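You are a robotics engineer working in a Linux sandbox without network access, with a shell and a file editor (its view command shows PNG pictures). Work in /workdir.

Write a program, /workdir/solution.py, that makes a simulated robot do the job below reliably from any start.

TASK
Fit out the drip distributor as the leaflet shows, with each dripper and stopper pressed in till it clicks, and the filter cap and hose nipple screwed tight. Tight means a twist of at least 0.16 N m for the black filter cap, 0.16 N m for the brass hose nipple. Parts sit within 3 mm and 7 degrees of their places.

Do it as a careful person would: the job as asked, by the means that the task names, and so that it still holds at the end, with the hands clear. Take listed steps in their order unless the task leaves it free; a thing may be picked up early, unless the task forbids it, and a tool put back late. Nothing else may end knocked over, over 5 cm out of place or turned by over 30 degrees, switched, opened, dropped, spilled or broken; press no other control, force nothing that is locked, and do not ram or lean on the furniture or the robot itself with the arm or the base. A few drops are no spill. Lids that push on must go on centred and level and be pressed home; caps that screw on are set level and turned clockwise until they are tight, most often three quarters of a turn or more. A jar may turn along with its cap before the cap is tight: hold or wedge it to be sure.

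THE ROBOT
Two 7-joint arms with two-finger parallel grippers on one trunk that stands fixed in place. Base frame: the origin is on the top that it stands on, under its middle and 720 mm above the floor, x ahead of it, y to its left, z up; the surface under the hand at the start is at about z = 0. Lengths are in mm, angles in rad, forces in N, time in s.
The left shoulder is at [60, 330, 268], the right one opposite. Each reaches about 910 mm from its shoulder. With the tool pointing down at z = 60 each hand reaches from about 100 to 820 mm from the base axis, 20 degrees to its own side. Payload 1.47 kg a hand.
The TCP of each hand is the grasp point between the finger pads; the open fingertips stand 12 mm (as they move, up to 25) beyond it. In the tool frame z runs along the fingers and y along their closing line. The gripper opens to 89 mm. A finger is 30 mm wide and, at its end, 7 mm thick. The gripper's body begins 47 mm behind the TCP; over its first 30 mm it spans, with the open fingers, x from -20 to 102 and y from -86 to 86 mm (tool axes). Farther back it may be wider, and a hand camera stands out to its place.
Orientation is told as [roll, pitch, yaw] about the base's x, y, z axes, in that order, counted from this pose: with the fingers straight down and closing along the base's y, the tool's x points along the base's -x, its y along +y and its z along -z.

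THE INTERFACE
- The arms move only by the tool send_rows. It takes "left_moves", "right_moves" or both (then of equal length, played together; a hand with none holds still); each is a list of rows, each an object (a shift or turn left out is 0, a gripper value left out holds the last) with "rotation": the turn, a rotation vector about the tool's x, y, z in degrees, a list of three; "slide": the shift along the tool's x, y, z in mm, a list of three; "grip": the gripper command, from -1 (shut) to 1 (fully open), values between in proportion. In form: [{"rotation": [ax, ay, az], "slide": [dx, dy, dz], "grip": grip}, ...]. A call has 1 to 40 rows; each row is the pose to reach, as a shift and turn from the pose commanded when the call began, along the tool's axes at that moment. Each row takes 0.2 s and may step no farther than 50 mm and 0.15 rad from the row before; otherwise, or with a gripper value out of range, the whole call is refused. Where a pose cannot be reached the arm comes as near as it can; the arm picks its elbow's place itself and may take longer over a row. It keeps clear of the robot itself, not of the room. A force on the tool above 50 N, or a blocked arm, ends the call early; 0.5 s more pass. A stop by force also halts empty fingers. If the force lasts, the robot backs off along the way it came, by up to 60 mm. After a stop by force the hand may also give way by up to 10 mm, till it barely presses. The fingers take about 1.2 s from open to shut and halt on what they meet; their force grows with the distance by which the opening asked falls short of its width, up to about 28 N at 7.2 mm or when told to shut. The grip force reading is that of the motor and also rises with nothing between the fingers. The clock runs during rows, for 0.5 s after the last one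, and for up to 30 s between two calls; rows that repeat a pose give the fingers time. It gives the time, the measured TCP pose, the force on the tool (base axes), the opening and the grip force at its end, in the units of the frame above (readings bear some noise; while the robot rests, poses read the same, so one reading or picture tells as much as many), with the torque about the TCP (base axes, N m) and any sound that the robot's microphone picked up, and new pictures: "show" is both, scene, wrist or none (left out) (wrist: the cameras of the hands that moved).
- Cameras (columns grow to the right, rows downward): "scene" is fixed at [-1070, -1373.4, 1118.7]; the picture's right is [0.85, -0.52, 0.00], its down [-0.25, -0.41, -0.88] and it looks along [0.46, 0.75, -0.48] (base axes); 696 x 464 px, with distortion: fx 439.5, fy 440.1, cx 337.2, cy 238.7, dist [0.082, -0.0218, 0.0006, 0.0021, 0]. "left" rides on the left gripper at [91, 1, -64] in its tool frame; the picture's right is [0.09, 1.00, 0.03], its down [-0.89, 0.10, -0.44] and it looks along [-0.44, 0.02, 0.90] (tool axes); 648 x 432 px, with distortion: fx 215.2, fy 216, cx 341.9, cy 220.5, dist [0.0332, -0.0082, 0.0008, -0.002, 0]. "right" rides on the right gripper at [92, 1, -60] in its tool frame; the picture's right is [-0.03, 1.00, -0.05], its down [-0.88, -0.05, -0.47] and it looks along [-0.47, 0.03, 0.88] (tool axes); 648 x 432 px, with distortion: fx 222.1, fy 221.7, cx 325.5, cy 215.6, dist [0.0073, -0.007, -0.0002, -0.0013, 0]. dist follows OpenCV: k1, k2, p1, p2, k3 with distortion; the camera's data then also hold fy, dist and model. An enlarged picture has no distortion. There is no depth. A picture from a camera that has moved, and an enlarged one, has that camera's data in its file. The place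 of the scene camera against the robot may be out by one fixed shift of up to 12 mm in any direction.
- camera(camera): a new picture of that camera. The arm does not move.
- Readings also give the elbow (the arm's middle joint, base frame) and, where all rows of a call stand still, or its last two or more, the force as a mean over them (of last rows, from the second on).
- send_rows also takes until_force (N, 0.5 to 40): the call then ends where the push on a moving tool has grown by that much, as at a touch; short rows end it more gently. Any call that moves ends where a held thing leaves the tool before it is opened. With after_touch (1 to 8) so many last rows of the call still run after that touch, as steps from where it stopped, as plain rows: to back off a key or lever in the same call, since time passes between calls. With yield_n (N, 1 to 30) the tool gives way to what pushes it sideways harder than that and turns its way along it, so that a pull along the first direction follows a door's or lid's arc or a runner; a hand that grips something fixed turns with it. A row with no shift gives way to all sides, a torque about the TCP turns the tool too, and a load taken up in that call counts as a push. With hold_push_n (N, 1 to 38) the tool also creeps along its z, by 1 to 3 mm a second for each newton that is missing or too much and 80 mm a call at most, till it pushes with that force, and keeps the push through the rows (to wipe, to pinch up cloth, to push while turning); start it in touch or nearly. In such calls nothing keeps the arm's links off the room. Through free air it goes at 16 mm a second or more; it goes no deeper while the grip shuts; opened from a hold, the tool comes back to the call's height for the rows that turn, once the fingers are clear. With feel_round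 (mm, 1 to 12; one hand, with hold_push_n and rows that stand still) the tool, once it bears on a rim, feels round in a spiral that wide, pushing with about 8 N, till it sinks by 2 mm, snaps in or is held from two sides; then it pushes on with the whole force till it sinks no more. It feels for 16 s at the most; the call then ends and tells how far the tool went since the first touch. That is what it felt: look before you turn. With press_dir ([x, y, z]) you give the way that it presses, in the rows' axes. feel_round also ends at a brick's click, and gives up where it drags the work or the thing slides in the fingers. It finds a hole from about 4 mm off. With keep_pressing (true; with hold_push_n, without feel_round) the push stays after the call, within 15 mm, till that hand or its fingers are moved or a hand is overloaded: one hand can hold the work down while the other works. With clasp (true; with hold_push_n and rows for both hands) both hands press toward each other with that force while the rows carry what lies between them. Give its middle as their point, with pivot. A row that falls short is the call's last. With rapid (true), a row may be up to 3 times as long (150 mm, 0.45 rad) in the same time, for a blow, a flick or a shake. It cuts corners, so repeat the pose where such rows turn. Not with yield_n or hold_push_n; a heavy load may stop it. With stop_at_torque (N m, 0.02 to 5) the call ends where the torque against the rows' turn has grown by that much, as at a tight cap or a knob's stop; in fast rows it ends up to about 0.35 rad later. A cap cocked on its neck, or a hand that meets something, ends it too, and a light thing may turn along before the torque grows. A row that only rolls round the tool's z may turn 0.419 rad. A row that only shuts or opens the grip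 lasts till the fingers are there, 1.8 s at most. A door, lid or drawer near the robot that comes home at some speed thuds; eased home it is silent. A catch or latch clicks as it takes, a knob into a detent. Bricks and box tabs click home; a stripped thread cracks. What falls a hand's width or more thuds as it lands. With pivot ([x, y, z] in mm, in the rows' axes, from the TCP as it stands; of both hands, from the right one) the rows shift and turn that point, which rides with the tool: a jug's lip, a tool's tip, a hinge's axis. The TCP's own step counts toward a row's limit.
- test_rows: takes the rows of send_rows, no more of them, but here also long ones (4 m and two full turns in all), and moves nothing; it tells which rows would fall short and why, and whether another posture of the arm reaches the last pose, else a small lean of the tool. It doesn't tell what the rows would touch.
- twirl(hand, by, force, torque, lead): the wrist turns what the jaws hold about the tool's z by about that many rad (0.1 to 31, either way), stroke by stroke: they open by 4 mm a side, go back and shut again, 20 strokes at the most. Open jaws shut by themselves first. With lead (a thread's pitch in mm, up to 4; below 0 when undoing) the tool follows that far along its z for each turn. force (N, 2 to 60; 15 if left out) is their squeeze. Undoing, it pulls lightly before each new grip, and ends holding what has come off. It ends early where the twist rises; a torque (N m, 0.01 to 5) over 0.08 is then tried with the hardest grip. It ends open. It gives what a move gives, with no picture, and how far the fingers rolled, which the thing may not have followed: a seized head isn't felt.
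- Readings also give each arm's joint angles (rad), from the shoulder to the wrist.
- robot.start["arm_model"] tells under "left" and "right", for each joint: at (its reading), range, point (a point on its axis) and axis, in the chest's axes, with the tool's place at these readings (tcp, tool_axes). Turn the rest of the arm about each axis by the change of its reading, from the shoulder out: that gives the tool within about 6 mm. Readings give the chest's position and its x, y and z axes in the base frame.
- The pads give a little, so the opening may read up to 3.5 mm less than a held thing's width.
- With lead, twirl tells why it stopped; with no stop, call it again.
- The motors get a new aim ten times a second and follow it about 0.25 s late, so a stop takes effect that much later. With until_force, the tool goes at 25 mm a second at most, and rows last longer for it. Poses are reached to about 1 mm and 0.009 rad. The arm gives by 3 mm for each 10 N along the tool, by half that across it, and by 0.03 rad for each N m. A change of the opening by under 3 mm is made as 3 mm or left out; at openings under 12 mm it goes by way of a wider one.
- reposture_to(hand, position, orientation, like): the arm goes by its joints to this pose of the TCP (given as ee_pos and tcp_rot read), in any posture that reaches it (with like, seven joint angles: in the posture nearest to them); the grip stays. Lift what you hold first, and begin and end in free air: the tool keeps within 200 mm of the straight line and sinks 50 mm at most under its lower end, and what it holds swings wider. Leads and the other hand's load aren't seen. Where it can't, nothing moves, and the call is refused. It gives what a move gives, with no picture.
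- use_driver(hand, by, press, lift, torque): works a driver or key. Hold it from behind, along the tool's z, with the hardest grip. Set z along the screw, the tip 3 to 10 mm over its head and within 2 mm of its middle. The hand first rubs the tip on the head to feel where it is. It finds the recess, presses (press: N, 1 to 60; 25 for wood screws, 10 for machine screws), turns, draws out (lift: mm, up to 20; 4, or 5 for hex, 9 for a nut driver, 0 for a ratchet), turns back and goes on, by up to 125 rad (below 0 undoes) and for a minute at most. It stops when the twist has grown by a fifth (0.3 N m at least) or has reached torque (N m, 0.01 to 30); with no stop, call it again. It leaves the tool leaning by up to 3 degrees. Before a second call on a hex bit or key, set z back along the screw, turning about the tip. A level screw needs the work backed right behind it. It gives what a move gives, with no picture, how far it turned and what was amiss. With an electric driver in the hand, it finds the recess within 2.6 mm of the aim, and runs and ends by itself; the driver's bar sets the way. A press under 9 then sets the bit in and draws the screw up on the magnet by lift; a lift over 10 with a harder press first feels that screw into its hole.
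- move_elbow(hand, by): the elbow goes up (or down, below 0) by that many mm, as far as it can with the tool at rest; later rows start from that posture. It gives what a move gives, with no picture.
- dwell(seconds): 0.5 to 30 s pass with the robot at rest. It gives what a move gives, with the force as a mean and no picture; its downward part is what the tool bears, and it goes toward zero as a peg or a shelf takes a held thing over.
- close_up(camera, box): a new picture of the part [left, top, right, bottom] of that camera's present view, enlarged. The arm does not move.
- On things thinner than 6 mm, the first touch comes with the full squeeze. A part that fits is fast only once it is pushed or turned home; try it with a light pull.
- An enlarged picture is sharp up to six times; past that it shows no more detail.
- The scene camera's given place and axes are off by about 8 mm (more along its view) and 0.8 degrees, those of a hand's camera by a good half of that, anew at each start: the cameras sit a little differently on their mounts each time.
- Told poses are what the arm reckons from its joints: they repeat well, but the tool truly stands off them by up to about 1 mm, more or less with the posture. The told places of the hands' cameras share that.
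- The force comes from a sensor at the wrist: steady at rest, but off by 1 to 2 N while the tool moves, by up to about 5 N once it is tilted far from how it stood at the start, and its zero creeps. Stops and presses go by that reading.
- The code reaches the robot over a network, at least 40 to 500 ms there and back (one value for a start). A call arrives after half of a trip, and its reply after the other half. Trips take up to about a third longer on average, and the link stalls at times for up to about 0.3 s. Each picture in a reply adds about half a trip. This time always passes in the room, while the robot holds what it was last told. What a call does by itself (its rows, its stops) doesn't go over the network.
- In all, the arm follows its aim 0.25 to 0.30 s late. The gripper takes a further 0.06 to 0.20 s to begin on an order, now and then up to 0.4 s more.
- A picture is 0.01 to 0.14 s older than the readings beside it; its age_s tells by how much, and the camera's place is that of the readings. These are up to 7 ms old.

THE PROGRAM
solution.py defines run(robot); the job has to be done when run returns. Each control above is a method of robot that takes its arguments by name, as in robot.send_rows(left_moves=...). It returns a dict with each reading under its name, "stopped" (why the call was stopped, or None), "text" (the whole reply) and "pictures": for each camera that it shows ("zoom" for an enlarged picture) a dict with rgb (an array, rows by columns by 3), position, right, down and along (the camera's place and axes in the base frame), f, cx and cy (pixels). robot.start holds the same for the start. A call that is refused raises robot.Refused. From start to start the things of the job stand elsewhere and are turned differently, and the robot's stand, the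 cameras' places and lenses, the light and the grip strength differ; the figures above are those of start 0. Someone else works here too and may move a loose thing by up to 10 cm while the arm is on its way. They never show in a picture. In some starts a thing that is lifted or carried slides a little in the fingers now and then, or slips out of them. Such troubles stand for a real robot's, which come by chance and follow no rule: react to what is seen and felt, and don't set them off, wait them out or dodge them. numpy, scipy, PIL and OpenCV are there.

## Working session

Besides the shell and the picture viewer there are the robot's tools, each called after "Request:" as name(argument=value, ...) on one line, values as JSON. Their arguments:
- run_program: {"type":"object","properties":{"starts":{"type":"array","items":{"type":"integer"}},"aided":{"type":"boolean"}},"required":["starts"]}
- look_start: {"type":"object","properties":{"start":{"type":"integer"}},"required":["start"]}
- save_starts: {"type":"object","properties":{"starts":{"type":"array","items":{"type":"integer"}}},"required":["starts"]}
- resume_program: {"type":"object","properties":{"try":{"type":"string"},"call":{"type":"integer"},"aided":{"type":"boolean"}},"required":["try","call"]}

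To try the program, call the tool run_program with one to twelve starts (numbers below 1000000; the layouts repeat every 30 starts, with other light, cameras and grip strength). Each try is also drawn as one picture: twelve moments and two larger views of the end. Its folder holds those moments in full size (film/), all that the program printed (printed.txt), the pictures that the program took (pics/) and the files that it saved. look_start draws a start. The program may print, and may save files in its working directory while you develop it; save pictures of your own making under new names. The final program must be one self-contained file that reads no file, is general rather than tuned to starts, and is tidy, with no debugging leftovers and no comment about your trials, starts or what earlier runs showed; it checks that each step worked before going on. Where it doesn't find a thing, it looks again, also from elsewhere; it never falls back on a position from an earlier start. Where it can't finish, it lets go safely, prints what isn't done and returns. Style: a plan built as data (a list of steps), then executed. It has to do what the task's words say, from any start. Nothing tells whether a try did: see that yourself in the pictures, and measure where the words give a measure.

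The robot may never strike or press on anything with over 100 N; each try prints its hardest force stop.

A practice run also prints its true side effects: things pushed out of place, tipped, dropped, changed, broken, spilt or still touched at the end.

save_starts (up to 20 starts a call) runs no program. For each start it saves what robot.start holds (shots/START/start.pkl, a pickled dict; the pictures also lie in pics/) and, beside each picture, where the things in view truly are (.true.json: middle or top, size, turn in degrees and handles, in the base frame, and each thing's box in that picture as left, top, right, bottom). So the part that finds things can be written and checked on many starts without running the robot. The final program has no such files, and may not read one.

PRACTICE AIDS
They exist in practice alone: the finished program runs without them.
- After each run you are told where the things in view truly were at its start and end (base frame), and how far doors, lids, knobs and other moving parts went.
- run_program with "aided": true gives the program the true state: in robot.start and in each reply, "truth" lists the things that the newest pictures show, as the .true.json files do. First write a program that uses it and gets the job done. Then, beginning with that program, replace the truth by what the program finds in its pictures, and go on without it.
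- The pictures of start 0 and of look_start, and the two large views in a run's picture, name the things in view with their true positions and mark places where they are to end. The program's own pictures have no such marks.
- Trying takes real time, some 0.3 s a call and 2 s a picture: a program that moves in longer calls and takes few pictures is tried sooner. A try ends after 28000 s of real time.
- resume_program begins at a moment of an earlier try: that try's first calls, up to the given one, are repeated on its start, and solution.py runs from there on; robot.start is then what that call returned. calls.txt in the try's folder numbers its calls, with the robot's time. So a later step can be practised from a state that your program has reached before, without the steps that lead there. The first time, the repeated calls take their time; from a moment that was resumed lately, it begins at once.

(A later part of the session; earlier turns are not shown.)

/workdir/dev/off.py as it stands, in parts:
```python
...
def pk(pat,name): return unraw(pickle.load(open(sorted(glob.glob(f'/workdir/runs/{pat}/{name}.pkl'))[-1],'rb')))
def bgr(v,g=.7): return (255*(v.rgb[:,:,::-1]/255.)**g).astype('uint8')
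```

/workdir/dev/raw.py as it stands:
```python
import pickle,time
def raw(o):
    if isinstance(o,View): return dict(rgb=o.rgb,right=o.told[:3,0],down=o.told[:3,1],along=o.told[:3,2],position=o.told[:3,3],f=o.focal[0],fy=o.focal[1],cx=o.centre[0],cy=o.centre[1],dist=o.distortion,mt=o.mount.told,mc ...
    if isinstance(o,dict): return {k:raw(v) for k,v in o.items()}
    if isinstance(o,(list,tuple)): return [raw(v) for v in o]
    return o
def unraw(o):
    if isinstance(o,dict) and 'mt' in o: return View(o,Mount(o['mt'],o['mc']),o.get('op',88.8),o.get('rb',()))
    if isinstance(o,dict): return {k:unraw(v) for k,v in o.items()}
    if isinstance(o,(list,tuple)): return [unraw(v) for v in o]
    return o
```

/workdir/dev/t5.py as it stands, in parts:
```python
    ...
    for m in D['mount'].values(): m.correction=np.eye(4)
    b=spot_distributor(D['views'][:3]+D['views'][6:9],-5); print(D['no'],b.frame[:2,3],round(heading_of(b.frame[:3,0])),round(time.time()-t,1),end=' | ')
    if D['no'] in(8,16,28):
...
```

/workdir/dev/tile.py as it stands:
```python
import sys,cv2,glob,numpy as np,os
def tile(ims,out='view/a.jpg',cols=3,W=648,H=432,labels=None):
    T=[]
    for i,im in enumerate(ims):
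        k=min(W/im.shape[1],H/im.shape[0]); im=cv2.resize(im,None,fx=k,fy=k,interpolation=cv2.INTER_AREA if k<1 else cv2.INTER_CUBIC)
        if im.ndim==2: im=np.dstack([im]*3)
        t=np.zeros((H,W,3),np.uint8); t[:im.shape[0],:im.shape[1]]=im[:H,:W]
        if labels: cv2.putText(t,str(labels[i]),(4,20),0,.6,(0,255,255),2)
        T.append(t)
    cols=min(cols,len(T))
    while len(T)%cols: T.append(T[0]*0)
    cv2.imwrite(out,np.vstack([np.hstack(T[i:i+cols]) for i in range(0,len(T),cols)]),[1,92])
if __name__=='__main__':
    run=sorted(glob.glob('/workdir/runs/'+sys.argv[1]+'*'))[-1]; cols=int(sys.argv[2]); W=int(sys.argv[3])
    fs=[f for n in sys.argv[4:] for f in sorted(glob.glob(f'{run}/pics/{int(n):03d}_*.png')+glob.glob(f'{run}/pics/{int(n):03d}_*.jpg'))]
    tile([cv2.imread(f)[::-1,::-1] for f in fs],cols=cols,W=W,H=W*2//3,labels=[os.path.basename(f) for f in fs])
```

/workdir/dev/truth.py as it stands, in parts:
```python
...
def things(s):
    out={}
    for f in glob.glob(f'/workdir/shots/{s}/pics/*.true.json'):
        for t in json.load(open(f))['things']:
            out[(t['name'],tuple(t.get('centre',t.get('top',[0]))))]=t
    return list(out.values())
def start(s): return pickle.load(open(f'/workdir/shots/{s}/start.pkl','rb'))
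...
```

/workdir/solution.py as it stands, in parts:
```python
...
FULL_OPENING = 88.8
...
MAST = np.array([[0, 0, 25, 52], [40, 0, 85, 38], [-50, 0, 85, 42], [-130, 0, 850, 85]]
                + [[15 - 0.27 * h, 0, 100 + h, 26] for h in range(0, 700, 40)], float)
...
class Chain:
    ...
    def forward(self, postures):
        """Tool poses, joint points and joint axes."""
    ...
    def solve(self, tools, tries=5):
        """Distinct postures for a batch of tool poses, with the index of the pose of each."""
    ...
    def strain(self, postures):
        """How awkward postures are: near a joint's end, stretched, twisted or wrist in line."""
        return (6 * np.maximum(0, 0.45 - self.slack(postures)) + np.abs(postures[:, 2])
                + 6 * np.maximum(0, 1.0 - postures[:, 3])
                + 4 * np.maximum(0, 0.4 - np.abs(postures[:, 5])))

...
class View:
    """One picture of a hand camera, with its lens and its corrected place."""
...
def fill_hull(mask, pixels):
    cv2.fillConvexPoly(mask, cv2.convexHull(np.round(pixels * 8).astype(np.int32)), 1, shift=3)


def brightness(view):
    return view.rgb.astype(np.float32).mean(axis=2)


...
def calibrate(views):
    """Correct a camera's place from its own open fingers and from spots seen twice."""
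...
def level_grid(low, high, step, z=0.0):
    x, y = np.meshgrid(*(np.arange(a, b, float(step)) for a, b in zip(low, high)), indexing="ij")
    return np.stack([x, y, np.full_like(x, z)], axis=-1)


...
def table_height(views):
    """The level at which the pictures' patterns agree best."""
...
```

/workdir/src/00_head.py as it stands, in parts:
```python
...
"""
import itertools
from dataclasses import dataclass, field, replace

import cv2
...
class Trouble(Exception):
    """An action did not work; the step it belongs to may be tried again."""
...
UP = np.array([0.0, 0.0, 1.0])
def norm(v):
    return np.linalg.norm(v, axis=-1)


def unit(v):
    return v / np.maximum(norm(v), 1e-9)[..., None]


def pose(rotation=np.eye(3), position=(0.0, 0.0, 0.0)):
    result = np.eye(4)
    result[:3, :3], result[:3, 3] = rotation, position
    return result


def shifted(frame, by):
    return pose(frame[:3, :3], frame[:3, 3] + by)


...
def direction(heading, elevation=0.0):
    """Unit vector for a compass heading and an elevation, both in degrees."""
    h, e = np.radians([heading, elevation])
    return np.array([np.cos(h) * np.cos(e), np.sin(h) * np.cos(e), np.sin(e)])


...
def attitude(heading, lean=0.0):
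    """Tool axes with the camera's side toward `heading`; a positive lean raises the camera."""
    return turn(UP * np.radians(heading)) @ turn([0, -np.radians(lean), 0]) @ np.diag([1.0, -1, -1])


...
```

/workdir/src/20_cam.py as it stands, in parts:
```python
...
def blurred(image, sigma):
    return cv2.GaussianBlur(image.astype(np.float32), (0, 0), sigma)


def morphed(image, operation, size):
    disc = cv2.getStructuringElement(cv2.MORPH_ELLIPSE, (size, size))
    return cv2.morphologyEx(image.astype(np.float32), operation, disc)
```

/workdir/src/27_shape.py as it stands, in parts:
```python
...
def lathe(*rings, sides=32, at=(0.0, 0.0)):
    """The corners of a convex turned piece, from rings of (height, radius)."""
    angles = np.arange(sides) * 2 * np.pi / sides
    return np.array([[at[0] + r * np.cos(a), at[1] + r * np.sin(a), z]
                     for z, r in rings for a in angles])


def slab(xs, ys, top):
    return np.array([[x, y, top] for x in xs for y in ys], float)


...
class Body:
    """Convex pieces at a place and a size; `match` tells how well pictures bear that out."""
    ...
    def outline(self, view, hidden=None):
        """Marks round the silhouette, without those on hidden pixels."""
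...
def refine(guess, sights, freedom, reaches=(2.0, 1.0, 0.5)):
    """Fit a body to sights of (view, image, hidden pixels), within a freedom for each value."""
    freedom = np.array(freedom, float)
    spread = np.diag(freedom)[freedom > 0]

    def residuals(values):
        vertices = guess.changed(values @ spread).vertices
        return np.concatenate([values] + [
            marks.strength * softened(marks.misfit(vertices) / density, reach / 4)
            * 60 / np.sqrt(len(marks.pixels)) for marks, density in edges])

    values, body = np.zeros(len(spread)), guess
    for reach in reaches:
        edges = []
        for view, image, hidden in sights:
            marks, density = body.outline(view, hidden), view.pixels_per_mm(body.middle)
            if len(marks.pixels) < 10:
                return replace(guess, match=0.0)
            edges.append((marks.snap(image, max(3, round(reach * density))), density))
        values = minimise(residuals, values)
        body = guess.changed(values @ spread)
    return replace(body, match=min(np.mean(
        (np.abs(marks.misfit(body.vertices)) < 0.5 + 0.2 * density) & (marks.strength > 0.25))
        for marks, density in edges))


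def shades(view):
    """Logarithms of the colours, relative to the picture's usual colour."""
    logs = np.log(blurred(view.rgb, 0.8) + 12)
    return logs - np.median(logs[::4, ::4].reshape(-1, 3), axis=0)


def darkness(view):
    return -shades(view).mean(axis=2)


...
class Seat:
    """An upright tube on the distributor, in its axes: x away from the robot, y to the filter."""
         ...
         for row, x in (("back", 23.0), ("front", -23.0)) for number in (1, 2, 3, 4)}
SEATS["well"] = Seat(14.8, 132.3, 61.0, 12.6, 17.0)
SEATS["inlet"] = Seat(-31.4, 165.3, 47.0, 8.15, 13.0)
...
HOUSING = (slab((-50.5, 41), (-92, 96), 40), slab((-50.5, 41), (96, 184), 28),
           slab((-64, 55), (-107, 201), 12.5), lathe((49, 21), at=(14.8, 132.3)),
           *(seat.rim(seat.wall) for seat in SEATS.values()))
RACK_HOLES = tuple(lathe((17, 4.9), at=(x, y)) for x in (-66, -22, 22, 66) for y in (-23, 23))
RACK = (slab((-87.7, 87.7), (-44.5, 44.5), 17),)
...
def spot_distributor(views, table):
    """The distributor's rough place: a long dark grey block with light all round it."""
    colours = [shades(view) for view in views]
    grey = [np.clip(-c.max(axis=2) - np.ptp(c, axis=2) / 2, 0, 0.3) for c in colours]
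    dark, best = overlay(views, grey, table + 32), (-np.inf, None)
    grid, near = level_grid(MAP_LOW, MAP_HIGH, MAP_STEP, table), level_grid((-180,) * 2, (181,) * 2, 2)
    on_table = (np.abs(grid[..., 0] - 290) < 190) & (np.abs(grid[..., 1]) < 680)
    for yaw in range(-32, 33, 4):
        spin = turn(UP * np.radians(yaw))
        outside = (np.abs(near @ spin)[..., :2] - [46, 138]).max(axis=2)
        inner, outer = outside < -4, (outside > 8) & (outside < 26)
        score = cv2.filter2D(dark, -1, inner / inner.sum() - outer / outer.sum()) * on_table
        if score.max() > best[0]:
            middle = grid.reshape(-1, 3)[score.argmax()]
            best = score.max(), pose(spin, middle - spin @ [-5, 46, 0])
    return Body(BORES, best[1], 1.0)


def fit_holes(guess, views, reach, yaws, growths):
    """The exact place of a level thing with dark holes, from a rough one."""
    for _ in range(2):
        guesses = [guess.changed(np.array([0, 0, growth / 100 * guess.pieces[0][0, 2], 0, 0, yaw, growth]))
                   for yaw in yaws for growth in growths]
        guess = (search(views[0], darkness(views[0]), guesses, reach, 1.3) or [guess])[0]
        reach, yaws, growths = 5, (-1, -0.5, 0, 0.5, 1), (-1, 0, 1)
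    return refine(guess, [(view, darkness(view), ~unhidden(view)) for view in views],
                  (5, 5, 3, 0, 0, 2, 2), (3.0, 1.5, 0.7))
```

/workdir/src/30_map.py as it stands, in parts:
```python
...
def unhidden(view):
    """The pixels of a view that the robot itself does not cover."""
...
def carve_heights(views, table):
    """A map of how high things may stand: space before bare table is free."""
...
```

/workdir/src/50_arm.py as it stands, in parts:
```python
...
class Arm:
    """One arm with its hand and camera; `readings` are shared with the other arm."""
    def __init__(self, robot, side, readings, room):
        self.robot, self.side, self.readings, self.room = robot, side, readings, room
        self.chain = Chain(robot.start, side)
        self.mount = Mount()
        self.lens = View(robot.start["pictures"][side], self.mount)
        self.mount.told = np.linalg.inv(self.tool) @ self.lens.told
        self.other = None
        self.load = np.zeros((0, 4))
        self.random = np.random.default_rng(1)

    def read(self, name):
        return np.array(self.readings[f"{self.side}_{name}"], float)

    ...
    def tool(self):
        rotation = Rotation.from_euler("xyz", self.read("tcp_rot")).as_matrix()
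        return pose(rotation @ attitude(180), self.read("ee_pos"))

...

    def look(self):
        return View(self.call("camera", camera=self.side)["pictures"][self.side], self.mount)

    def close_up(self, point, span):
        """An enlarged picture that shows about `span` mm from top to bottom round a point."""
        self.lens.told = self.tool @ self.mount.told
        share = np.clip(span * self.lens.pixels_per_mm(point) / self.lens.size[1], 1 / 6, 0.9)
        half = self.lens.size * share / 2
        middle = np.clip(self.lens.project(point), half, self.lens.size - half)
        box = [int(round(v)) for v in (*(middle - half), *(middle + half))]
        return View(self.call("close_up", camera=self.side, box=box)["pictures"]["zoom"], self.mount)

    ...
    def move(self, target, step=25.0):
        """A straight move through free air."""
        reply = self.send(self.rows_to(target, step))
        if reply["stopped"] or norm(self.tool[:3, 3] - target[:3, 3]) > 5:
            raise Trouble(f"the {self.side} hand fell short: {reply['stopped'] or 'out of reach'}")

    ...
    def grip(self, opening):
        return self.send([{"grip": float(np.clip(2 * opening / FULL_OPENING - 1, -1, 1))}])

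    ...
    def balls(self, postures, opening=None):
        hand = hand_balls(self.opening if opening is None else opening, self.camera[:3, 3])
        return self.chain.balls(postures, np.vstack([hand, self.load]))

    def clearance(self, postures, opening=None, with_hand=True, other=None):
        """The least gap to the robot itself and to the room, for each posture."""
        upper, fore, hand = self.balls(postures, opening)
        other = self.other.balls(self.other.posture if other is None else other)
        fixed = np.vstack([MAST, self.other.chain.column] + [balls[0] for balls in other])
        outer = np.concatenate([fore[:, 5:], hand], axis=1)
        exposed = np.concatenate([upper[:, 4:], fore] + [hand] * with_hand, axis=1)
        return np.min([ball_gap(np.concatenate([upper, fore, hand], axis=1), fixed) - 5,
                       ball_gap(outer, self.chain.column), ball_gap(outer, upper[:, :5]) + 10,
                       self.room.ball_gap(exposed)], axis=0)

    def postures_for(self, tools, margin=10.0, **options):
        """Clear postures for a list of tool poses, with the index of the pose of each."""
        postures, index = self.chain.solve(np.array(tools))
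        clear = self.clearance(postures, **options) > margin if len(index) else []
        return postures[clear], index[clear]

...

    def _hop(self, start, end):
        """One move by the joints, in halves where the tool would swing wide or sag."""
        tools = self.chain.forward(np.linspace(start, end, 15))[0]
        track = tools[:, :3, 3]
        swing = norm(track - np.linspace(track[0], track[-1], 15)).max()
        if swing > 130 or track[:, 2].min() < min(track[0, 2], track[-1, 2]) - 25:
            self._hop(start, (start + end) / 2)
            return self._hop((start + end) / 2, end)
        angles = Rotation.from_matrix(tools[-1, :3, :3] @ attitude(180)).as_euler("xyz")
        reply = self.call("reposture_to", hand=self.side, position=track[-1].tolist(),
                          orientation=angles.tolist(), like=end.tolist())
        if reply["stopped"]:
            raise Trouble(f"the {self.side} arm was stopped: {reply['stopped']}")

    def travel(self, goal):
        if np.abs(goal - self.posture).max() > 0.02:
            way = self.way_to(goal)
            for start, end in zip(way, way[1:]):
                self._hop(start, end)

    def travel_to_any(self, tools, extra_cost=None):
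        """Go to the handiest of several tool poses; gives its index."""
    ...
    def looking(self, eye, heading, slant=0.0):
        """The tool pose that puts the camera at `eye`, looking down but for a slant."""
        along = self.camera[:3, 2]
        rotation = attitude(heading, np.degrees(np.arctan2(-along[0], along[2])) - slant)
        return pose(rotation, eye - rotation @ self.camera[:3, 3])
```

View /workdir/view/a.jpg

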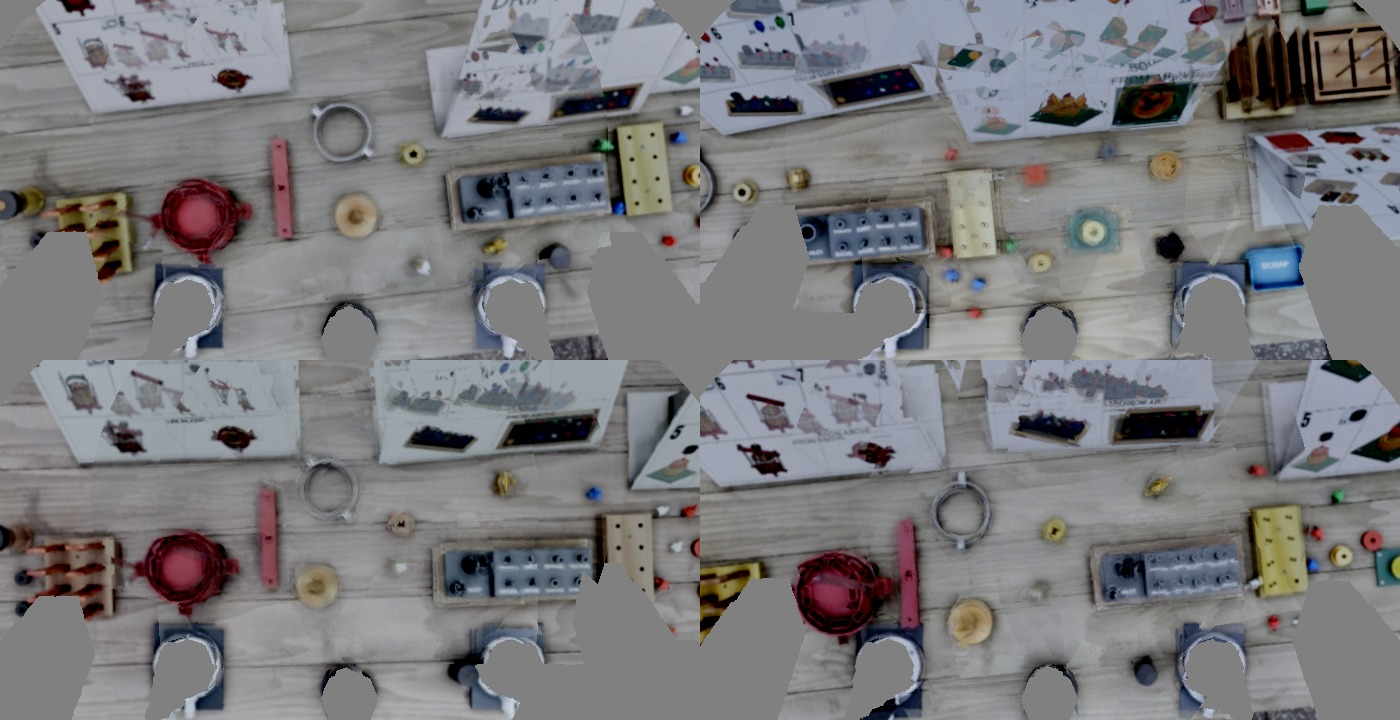

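```bash
cd /workdir && python3 - <<'E'
s=open('src/27_shape.py').read()
s=s.replace('''    colours = [shades(view) for view in views]
    grey = [np.clip(-c.max(axis=2) - np.ptp(c, axis=2) / 2, 0, 0.3) for c in colours]
''','''    grey = [np.clip(np.minimum(-c[..., 0], 4 * (c[..., 2] - c[..., 0])), 0, 0.35)
            for c in map(shades, views)]
''')
open('src/27_shape.py','w').write(s)
s=open('dev/t5.py').read()
s=s.replace("D['views'][:3]+D['views'][6:9]","D['views'][:4]+D['views'][6:10]")
open('dev/t5.py','w').write(s)
E
python3 dev/t5.py
```

```text
0 [ 311.35 -406.86] 8 0.7 | 1 [319.78 407.76] -4 0.7 | 3 [228.2  336.46] 4 0.6 | 5 [227.35 373.14] 8 0.6 | 7 [170.2   46.46] 4 0.7 | 8 [ 234.2  -301.54] 4 0.7 | 
fit [ 230.54 -304.73   -7.65] 3.8124322456381092 0.9671213055396921 0.8008474576271186 0.3142879009246826
rack [ 258.99 -491.19   -6.55] 3.951488332252299 0.9648731422542643 0.5224719101123596 0.44910645484924316
9 [ 237. -304.] 0 0.7 | 15 [ 272.2  -377.54] 4 0.6 | 16 [244.2  388.46] 4 0.6 | 
fit [235.99 390.78  -8.06] 4.216910448390109 1.059785031584997 0.5877862595419847 0.29083943367004395
rack [265.16 202.22  -8.09] 3.8858313758115544 1.0754747368616582 0.22115384615384615 0.4166562557220459
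21 [ 232.2  -293.54] 4 0.6 | 28 [ 267.35 -280.86] 8 0.6 | 
fit [ 262.24 -284.43   -2.19] 5.6596922945788535 0.9897674518631463 0.6068376068376068 0.3059408664703369
rack [ 296.39 -469.71   -0.82] 5.933032816533097 0.9822868228474194 0.47305389221556887 0.43702244758605957
back port 1 [22.95 68.88 51.11] 3.92 1.0
back port 2 [23.14 22.88 51.32] 3.58 1.0
back port 3 [ 23.27 -23.22  51.59] 3.57 1.0
back port 4 [ 23.33 -69.35  51.86] 3.84 0.87
front port 1 [-23.13  68.76  51.18] 3.91 1.0
front port 2 [-22.88  22.75  51.41] 3.58 1.0
front port 3 [-22.76 -23.36  51.66] 3.57 1.0
front port 4 [-22.72 -69.46  51.95] 3.89 1.0
well [ 14.79 132.07  60.82] 12.57 1.0
inlet [-31.41 165.04  46.76] 8.03 0.98
```

```bash
cd /workdir && python3 - <<'E'
s=open('src/27_shape.py').read()
s=s.replace("[(view, darkness(view), ~unhidden(view)) for view in views],\n                  (5, 5, 3, 0, 0, 2, 2)","[(view, -blurred(brightness(view), 0.8), ~unhidden(view)) for view in views],\n                  (5, 5, 3, 0, 0, 2, 2)")
s=s.replace("< 0.5 + 0.2 * density","< 0.8 + 0.2 * density").replace("Seat(14.8, 132.3,","Seat(14.8, 132.2,").replace("at=(14.8, 132.3)","at=(14.8, 132.2)").replace("165.3","165.2")
open('src/27_shape.py','w').write(s)
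s=open('src/50_arm.py').read()
s=s.replace('''    def look(self):
        return View(self.call("camera", camera=self.side)["pictures"][self.side], self.mount)
''','''    def _view(self, picture):
        upper, fore, _ = self.balls(self.posture)
        return View(picture, self.mount, self.opening,
                    np.vstack([self.neighbours(), self.chain.column, upper[0], fore[0]]))

    def look(self):
        return self._view(self.call("camera", camera=self.side)["pictures"][self.side])
''').replace('''return View(self.call("close_up", camera=self.side, box=box)["pictures"]["zoom"], self.mount)''','''return self._view(self.call("close_up", camera=self.side, box=box)["pictures"]["zoom"])''')
i=s.index("    def clearance("); j=s.index("    def postures_for(")
s=s[:i]+'''    def neighbours(self, parked=False):
        """Balls round the mast and the other arm, as it stands or once it is parked."""
        other = self.other.balls(self.other.rest if parked else self.other.posture)
        return np.vstack([MAST, self.other.chain.column] + [balls[0] for balls in other])

    def clearance(self, postures, opening=None, with_hand=True, parked=False):
        """The least gap to the robot itself and to the room, for each posture."""
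        upper, fore, hand = self.balls(postures, opening)
        outer = np.concatenate([fore[:, 5:], hand], axis=1)
        return np.min([ball_gap(np.concatenate([upper, fore, hand], 1), self.neighbours(parked)) - 5,
                       ball_gap(outer, self.chain.column), ball_gap(outer, upper[:, :5]) + 10,
                       self.room.ball_gap(np.concatenate([upper, fore] + [hand] * with_hand, 1))],
                      axis=0)

'''+s[j:]
s=s.replace("        self.other = None\n","        self.other = None\n        self.rest = self.posture\n        self.base = self.chain.points[0] * [1, 1, 0]\n        self.outward = np.sign(self.base[1])\n")
i=s.index("    def _hop("); j=s.index("    def travel(")
s=s[:i]+'''    def _hop(self, start, end):
        """One move by the joints; in halves where the tool would swing wide or it is refused."""
        tools = self.chain.forward(np.linspace(start, end, 15))[0]
        track = tools[:, :3, 3]
        swing = norm(track - np.linspace(track[0], track[-1], 15)).max()
        if swing < 130 and track[:, 2].min() > min(track[0, 2], track[-1, 2]) - 25:
            angles = Rotation.from_matrix(tools[-1, :3, :3] @ attitude(180)).as_euler("xyz")
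            try:
                reply = self.call("reposture_to", hand=self.side, position=track[-1].tolist(),
                                  orientation=angles.tolist(), like=end.tolist())
            except Trouble:
                if np.abs(end - start).max() < 0.3:
                    return self.move(tools[-1], 15)
            else:
                if reply["stopped"]:
                    raise Trouble(f"the {self.side} arm was stopped: {reply['stopped']}")
                return None
        self._hop(start, (start + end) / 2)
        return self._hop((start + end) / 2, end)

'''+s[j:]
s=s.rstrip('\n')+'''

    def viewpoint(self, point, eye, earlier=()):
        """The cost and the posture for an open view of a point, from as near to `eye` as may be."""
        best = np.inf, None
        for aside, rise in ((0, 0), (0, 80), (60, 0), (60, 120), (130, 40), (130, 180), (220, 120)):
            detour = aside / 50 + rise / 100
            eyes = [eye + UP * rise + aside * direction(h) for h in range(0, 360, 45 if aside else 360)]
            eyes = [e for e in eyes if all(norm(unit(e - point) - unit(o - point)) > 0.25 for o in earlier)]
            if detour + 0.8 > best[0] or not eyes:
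                continue
            tools = np.array([self.looking(e, heading, slant) for e in eyes
                              for heading in range(0, 360, 30) for slant in (0, 20)])
            seen_at = unit((np.linalg.inv(tools @ self.camera) @ [*point, 1])[:, :3])
            tools = tools[(seen_at[:, 2] > 0.78) & (seen_at[:, 1] < 0.36)]
            postures, index = self.postures_for(tools, 14, opening=FULL_OPENING, parked=True)
            if len(index):
                upper, fore, hand = self.balls(postures, FULL_OPENING)
                ray = np.linspace((tools[index] @ self.camera)[:, :, 3], [*point, 22], 12, axis=1)
                fixed = np.vstack([self.neighbours(parked=True), self.chain.column])
                gap = np.minimum(ball_gap(ray[:, 2:], np.concatenate([upper, fore, hand[:, :10]], 1)),
                                 ball_gap(ray[:, :-1], fixed))
                cost = (detour + self.chain.strain(postures) + np.maximum(0, -gap) / 3
                        + 0.4 * np.abs(postures - self.posture).max(axis=1))
                if cost.min() < best[0]:
                    best = cost.min(), postures[cost.argmin()]
        return best


'''
open('src/50_arm.py','w').write(s)
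E
cat > src/35_room.py <<'E'
def footprint(points, step):
    """The cells of a map with this step that the convex hull of some points covers."""
    mask = np.zeros(((MAP_HIGH - MAP_LOW) / step).astype(int), np.uint8)
    fill_hull(mask, ((points[:, :2] - MAP_LOW) / step)[:, ::-1])
    return mask > 0


def map_at(image, points):
    """The values of a map, of any step, under some points."""
    size = np.array(image.shape[:2])
    cells = np.clip((points[..., :2] - MAP_LOW) * size / (MAP_HIGH - MAP_LOW) + 0.5, 0, size - 1)
    return image[cells[..., 0].astype(int), cells[..., 1].astype(int)]


def distance_to(mask, step):
    return cv2.distanceTransform((~mask).astype(np.uint8), cv2.DIST_L2, 5) * step


class Room:
    """Heights over the table: exact for the known solids, generous for all loose things."""
    LEVELS = np.array([*range(0, 120, 6), *range(120, 320, 14)], np.float32)

    def __init__(self):
        self.table, self.solids, self.bases = 0.0, [], []
        self.grid = level_grid(MAP_LOW, MAP_HIGH, MAP_STEP)
        self.loose = self.solid = self.margined = self.distances = None

    def set_loose(self, heights):
        """Take over a map of the loose things, less what the known solids account for."""
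        self.solid = np.zeros((MAP_HIGH - MAP_LOW).astype(int), np.float32)
        for points in self.solids:
            self.solid = np.maximum(self.solid, footprint(points, 1)
                                    * np.float32(points[:, 2].max() - self.table))
        apart = distance_to(self.solid[::2, ::2] > 0, MAP_STEP)
        self.loose = np.minimum(heights, np.where(apart < 5, 0, 20 + 2.0 * apart))
        self.solid = morphed(self.solid, cv2.MORPH_DILATE, 3)
        everything = np.maximum(self.loose, self.solid[::2, ::2])
        self.margined = morphed(everything, cv2.MORPH_DILATE, 7)
        coarse = morphed(everything, cv2.MORPH_DILATE, 3)[::2, ::2]
        self.distances = np.dstack([np.minimum(distance_to(coarse > level, 2 * MAP_STEP), 999)
                                    for level in [-1, *self.LEVELS[:-1]]])

    def near(self, point, radius):
        return norm(self.grid[..., :2] - point[:2]) < radius

    def add_solid(self, body):
        self.solids += [body.point(piece) for piece in body.pieces]
        self.set_loose(self.loose)

    def ball_gap(self, balls):
        above = np.maximum(0, balls[..., 2:3] - self.table - self.LEVELS)
        gaps = np.hypot(map_at(self.distances, balls), above).min(axis=-1) - balls[..., 3]
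        return gaps.min(axis=-1)


E
cat > src/60_survey.py <<'E'
# ---------------------------------------------------------------- looking round

FIRST_LOOKS = ((330, 330, 0), (400, 70, -10), (170, 70, -120), (330, 500, 40))  # x, y, heading
SURVEY_HEIGHT = 480.0


class Bench:
    """Both arms, and what they have seen of the table."""

    def __init__(self, robot):
        self.room, readings = Room(), dict(robot.start)
        self.arms = left, right = [Arm(robot, side, readings, self.room) for side in ("left", "right")]
        left.other, right.other = right, left
        self.views, self.distributor = [], None
        self.room.set_loose(TALLEST * ~(self.room.near(left.base, 210) | self.room.near(right.base, 210)))
        for arm in self.arms:
            self.room.solids += [arm.base + piece for piece in (
                lathe((14, 65)), slab((-95, -50), (-42, 42), 55), slab((-88, 86), (-68, 68), 0.5))]

    def use(self, arm):
        """Give one arm the room by parking the other."""
        arm.other.travel(arm.other.rest)
        return arm

    def first_looks(self):
        """Pictures from high over anything that may stand on the table."""
        for arm in self.arms:
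            arm.move(shifted(arm.tool, UP * max(0.0, 400 - arm.tool[2, 3])), 40)
            arm.grip(FULL_OPENING)
        order = sorted(self.arms, key=lambda arm: -arm.outward * arm.tool[1, 3])
        for arm, looks in zip(order * 2, [FIRST_LOOKS[:1]] * 2 + [FIRST_LOOKS[1:]] * 2):
            for x, y, heading in looks:
                eye = np.array([x, y * arm.outward, SURVEY_HEIGHT])
                arm.travel_to_any([arm.looking(eye, heading * arm.outward)])
                self.views.append(arm.settled().look())

    def chart(self):
        """Calibrate the cameras and map the table from the pictures taken so far."""
        for arm in self.arms:
            calibrate([view for view in self.views if view.mount is arm.mount])
        self.room.table = table_height(self.views)
        self.room.set_loose(carve_heights(self.views, self.room.table))
        self.distributor = spot_distributor(self.views, self.room.table)

    def choose_rests(self):
        """An idle arm waits high up, turned well aside if the work is on its side."""
        for arm in self.arms:
            wanted = 110 if arm.outward * self.distributor.frame[1, 3] > -100 else 35
            headings = arm.outward * np.array([10, 35, 70, 110])
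            postures, index = arm.chain.solve(np.array([
                pose(attitude(h), arm.base + 330 * direction(h) + UP * 440) for h in headings]))
            cost = (np.abs(np.abs(headings[index]) - wanted) / 20 + arm.chain.strain(postures)
                    + np.abs(postures[:, 4]) + np.maximum(0, 25 - arm.clearance(postures)))
            arm.rest = postures[cost.argmin()]

    def look_at(self, point, eye, earlier=(), favourite=None):
        """Bring the handier arm's camera near `eye`, with an open view of a point; gives the arm."""
        offers = []
        for arm in sorted(self.arms, key=lambda arm: (arm is not favourite, norm(arm.base - eye))):
            if not offers or offers[0][0] > 3:
                cost, posture = arm.viewpoint(point, eye, earlier)
                offers.append((cost + 2 * len(offers), posture, arm))
        _, posture, arm = min(offers, key=lambda offer: offer[0])
        if posture is None:
            raise Trouble("neither camera gets a view of the place")
        self.use(arm).travel(posture)
        if arm.opening < FULL_OPENING - 3:
            arm.grip(FULL_OPENING)
        return arm.settled()

    def sweep(self, height=400.0, shift=0.0):
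        """Pictures of the table all round the distributor."""
        views = []
        for x, y in ((380, 400), (120, 400), (120, 60), (420, 130), (420, -150), (400, -430), (120, -330)):
            point = np.array([x, self.distributor.frame[1, 3] + y + shift, self.room.table])
            with suppress(Trouble):
                views.append(self.look_at(point, point + UP * height).look())
        return views

    def measure_distributor(self):
        """Find the distributor and the rack beside it exactly, from three places."""
        rough, arm, zooms, rack_zooms = self.distributor, None, [], []
        for along in (40, -170, 170):
            arm = self.look_at(rough.point([0, along / 2, 40]), rough.point([50, along, 310]),
                               [view.pose[:3, 3] for view in zooms], arm)
            self.views.append(arm.look())
            zooms.append(arm.close_up(rough.point([0, 45, 50]), 240))
            rack_zooms.append(arm.close_up(rough.point([15, -190, 17]), 240))
        found = fit_holes(rough, zooms, 30, range(-8, 9, 2), range(-12, 13, 3))
        if found.match < 0.4:
            raise Trouble("the distributor's ports were not found")
        rack = Body(RACK_HOLES, pose(found.frame[:3, :3], found.point([15, -190, 0])), found.scale)
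        rack = fit_holes(rack, rack_zooms[1::-1], 60, range(-16, 17, 2), (0,))
        self.distributor = found
        self.room.table = (self.room.table + found.frame[2, 3]) / 2
        self.room.loose = carve_heights(self.views, self.room.table)
        self.room.add_solid(replace(found, pieces=HOUSING))
        if rack.match > 0.3:
            self.room.add_solid(replace(rack, pieces=RACK))
        return found, rack, zooms, rack_zooms  #DEV

    def survey(self):
        self.first_looks()
        self.chart()
        self.choose_rests()
        self.views += self.sweep()
        self.chart()
        return self.measure_distributor()

    def inspect(self, point, span):
        """Enlarged and plain pictures of a place, from two sides."""
        arm, zooms, views = None, [], []
        for aside in (0, 85):
            eye = point + UP * 235 + aside * self.distributor.frame[:3, 0]
            arm = self.look_at(point, eye, [view.pose[:3, 3] for view in views], arm)
            views.append(arm.look())
            zooms.append(arm.close_up(point, span))
        return zooms, views


E
python3 - <<'E'
s=open('/workdir/src/50_arm.py').read()
s=s.replace("    def look(self):","    def settled(self):\n        self.call(\"dwell\", seconds=0.5)\n        return self\n\n    def look(self):")
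s=s.replace('''        postures, index = self.chain.solve(np.array(tools))
        clear''','''        if not len(tools):
            return np.zeros((0, 7)), np.zeros(0, int)
        postures, index = self.chain.solve(np.array(tools))
        clear''')
open('/workdir/src/50_arm.py','w').write(s)
s=open('/workdir/src/00_head.py').read()
s=s.replace("import itertools\n","import itertools\nfrom contextlib import suppress\n")
open('/workdir/src/00_head.py','w').write(s)
E
cat > dev/x7.py <<'E'
TR={}
_call=Arm.call
def call(self,c,**k):
    try: r=_call(self,c,**k)
    except Trouble as t:
        LOG.append(('REFUSED',self.side,c,self.posture,k,self.other.posture,str(t))); print('REF',end=' '); raise
    T=r.get('truth') or []; T=T['things'] if isinstance(T,dict) else T
    for t in T: TR[(t['name'],tuple(np.round(np.array(t['centre'])/8)))]=t
    return r
Arm.call=call; LOG=[]
def run(robot):
    t0=time.time(); B=Bench(robot); D={'start':{k:v for k,v in robot.start.items() if k!='truth'},'parts':[]}
    try:
        d,r,D['dz'],D['rz']=B.survey(); D['d']=(d.frame,d.scale); D['r']=(r.frame,r.scale); D['rest']=[a.rest for a in B.arms]; D['mc']=[a.mount.correction for a in B.arms]
        print(len(B.views),np.round([B.room.table,d.frame[2,3],d.scale,d.match,r.scale,r.match],2),round(time.time()-t0))
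        for t in sorted(TR.values(),key=lambda t:-t['centre'][1]):
            if t['name'].split()[-1] in('dripper','stopper','nipple','filter','cap'):
                try: D['parts'].append((t,*B.inspect(np.array(t['centre']),80)))
                except Trouble as e: print(t['name'],e)
    finally:
        D.update(views=B.views,z=B.room.table,truth=list(TR.values()),log=LOG)
        pickle.dump(raw(D),open('all.pkl','wb')); print(round(time.time()-t0))
E
cat src/*.py dev/raw.py dev/x7.py > solution.py
```

```text
(no output)
```

Request:
run_program(starts=[30,55], aided=true)

```text
start 30: the program crashed; ended at 134 s after 80 calls; force stops 0; side effects: none; picture: runs/013_start30/film.png
truly, at the start (base frame, mm): red dripper middle [232.0, -726.0, 10.0], turned 132.0 degrees; green dripper middle [390.0, -518.0, 10.0], turned -103.0 degrees; white stopper middle [118.0, -653.0, 8.0], turned -164.0 degrees; red dripper middle [62.0, -598.0, 10.0], turned 45.0 degrees; blue dripper middle [406.0, -671.0, 10.0], turned -113.0 degrees; white stopper middle [463.0, -687.0, 8.0], turned -175.0 degrees; red dripper middle [192.0, -650.0, 12.0], turned -96.0 degrees; blue dripper middle [259.0, -545.0, 12.0], turned 175.0 degrees; black filter cap middle [164.0, -419.0, 20.0], turned 86.0 degrees; brass hose nipple middle [183.0, -299.0, 12.0], turned -159.0 degrees; steel hoop middle [417.0, 14.0, 8.0], turned -38.0 degrees; pressing plate middle [245.0, -13.0, 48.0], turned -111.0 degrees; red yoke middle [303.0, 139.0, 8.0], turned 4.0 degrees; brass spreader middle [327.0, -708.0, 10.0], turned -65.0 degrees; drip distributor leaflet middle [524.0, -376.0, 127.0], turned -82.0 degrees; black piston nut middle [383.0, -864.0, 7.0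], turned -109.0 degrees
truly, at the end (base frame, mm): mesh filter middle [146.0, -143.0, 28.0], turned -177.0 degrees; red dripper middle [232.0, -726.0, 10.0], turned 132.0 degrees; green dripper middle [390.0, -518.0, 10.0], turned -103.0 degrees; white stopper middle [118.0, -653.0, 8.0], turned -164.0 degrees; red dripper middle [62.0, -598.0, 10.0], turned 45.0 degrees; blue dripper middle [406.0, -671.0, 10.0], turned -113.0 degrees; white stopper middle [463.0, -687.0, 8.0], turned -175.0 degrees; red dripper middle [192.0, -650.0, 12.0], turned -96.0 degrees; blue dripper middle [259.0, -545.0, 12.0], turned 175.0 degrees; black filter cap middle [164.0, -419.0, 20.0], turned 86.0 degrees; brass hose nipple middle [183.0, -299.0, 12.0], turned -159.0 degrees; pressing plate middle [245.0, -13.0, 48.0], turned -111.0 degrees; steel hoop middle [417.0, 14.0, 8.0], turned -38.0 degrees; drip distributor leaflet middle [524.0, -376.0, 127.0], turned -82.0 degrees; red yoke middle [303.0, 139.0, 8.0], turned 4.0 degrees
solution.py:760: RuntimeWarning: overflow encountered in multiply
  return cv2.distanceTransform((~mask).astype(np.uint8), cv2.DIST_L2, 5) * step
104
Traceback (most recent call last):
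  File "solution.py", line 1183, in run
    d,r,D['dz'],D['rz']=B.survey(); D['d']=(d.frame,d.scale); D['r']=(r.frame,r.scale); D['rest']=[a.rest for a in B.arms]; D['mc']=[a.mount.correction for a in B.arms]
                        ~~~~~~~~^^
  File "solution.py", line 1146, in survey
    return self.measure_distributor()
           ~~~~~~~~~~~~~~~~~~~~~~~~^^
  File "solution.py", line 1129, in measure_distributor
    raise Trouble("the distributor's ports were not found")
<run_path>.Trouble: the distributor's ports were not found

start 55: the program ran to its end; ended at 224 s after 181 calls; force stops 0; side effects: none; picture: runs/013_start55/film.png
truly, at the start (base frame, mm): mesh filter middle [176.0, 774.0, 22.0], turned 110.0 degrees; red dripper middle [55.0, 234.0, 3.0], turned 95.0 degrees; green dripper middle [322.0, 277.0, 3.0], turned 7.0 degrees; white stopper middle [344.0, 92.0, 1.0], turned -94.0 degrees; red dripper middle [456.0, 261.0, 3.0], turned 138.0 degrees; blue dripper middle [181.0, 277.0, 14.0], turned -6.0 degrees; white stopper middle [395.0, 274.0, 1.0], turned -25.0 degrees; red dripper middle [3.0, 210.0, 3.0], turned -166.0 degrees; blue dripper middle [60.0, 153.0, 3.0], turned -169.0 degrees; black filter cap middle [362.0, 564.0, 13.0], turned -55.0 degrees; brass hose nipple middle [105.0, 727.0, 6.0], turned -67.0 degrees; pump piston leaflet middle [489.0, -29.0, 116.0], turned -92.0 degrees; red valve disc middle [289.0, 74.0, -2.0], turned -81.0 degrees; black piston nut middle [315.0, -52.0, 0.0], turned -57.0 degrees; pressing plate middle [246.0, 887.0, 43.0], turned -95.0 degrees; brass spreader middle [197.0, 62.0, 3.0], turned -137.0 degrees
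truly, at the end (base frame, mm): mesh filter middle [176.0, 774.0, 22.0], turned 110.0 degrees; red dripper middle [55.0, 234.0, 3.0], turned 95.0 degrees; green dripper middle [322.0, 277.0, 3.0], turned 7.0 degrees; white stopper middle [344.0, 92.0, 1.0], turned -94.0 degrees; red dripper middle [456.0, 261.0, 3.0], turned 138.0 degrees; blue dripper middle [181.0, 277.0, 14.0], turned -6.0 degrees; white stopper middle [395.0, 274.0, 1.0], turned -25.0 degrees; red dripper middle [3.0, 210.0, 3.0], turned -166.0 degrees; blue dripper middle [60.0, 153.0, 3.0], turned -169.0 degrees; black filter cap middle [362.0, 564.0, 13.0], turned -55.0 degrees; brass hose nipple middle [105.0, 727.0, 6.0], turned -67.0 degrees; pump piston leaflet middle [489.0, -29.0, 116.0], turned -92.0 degrees; red valve disc middle [289.0, 74.0, -2.0], turned -81.0 degrees; black piston nut middle [315.0, -52.0, 0.0], turned -57.0 degrees; brass spreader middle [197.0, 62.0, 3.0], turned -137.0 degrees; split leather middle [187.0, -163.0, -1.0], turned -35.0 degrees
solution.py:760: RuntimeWarning: overflow encountered in multiply
  return cv2.distanceTransform((~mask).astype(np.uint8), cv2.DIST_L2, 5) * step
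18 [-7.   -6.68  1.08  1.    1.09  0.  ] 109
180
```

```bash
cd /workdir && cat >> dev/off.py <<'E'
def hmap(H): return cv2.applyColorMap((np.sqrt(np.clip(H,0,300)/300)*255).astype('uint8'),cv2.COLORMAP_TURBO)[::-1,::-1].copy()
def over(v,*bodies,im=None):
    im=bgr(v).copy() if im is None else im
    for b,c in zip(bodies,((0,255,0),(0,0,255),(255,0,255))):
        if b is not None:
            for p in b.outline(v).pixels: cv2.circle(im,tuple(np.round(p).astype(int).tolist()),1,c,-1)
    return im
E
cat > dev/t4.py <<'E'
exec(open('dev/off.py').read())
D=pk('013*55','all'); r=Body(RACK_HOLES,*D['r'])
ims=[over(v,r) for v in D['rz'][:2]]
for i in(0,1): ims[i][~unhidden(D['rz'][i])]//=2
ims+=[hmap(carve_heights(D['views'],D['z']))[:,:800]]
E=pk('013*30','all'); b=spot_distributor(E['views'][:-3],E['z']); print(b.frame[:3,3],len(E['views']))
fs=sorted(glob.glob('runs/013*30/pics/*zoom*.png')); ims+=[cv2.imread(f) for f in fs[::2]]
for v in E['views']: print(v.pose[:3,3].round(),end='')
tile(ims,cols=3)
E
python3 dev/t4.py; ls runs/013*30/pics | tail -3
```

```text
[ 309.35 -398.86   -0.21] 18
[ 324. -329.  475.][331. 329. 486.][394. -71. 476.][172. -76. 476.][ 326. -496.  476.][402.  70. 487.][169.  69. 486.][332. 500. 487.][380.   3. 401.][120.   3. 400.][ 250. -337.  440.][ 420. -267.  400.][ 420. -546.  401.][ 400. -826.  400.][ 120. -726.  400.][ 353. -352.  310.][ 383. -559.  309.][ 335. -223.  309.]099_zoom.png
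100_zoom.json
100_zoom.png
```

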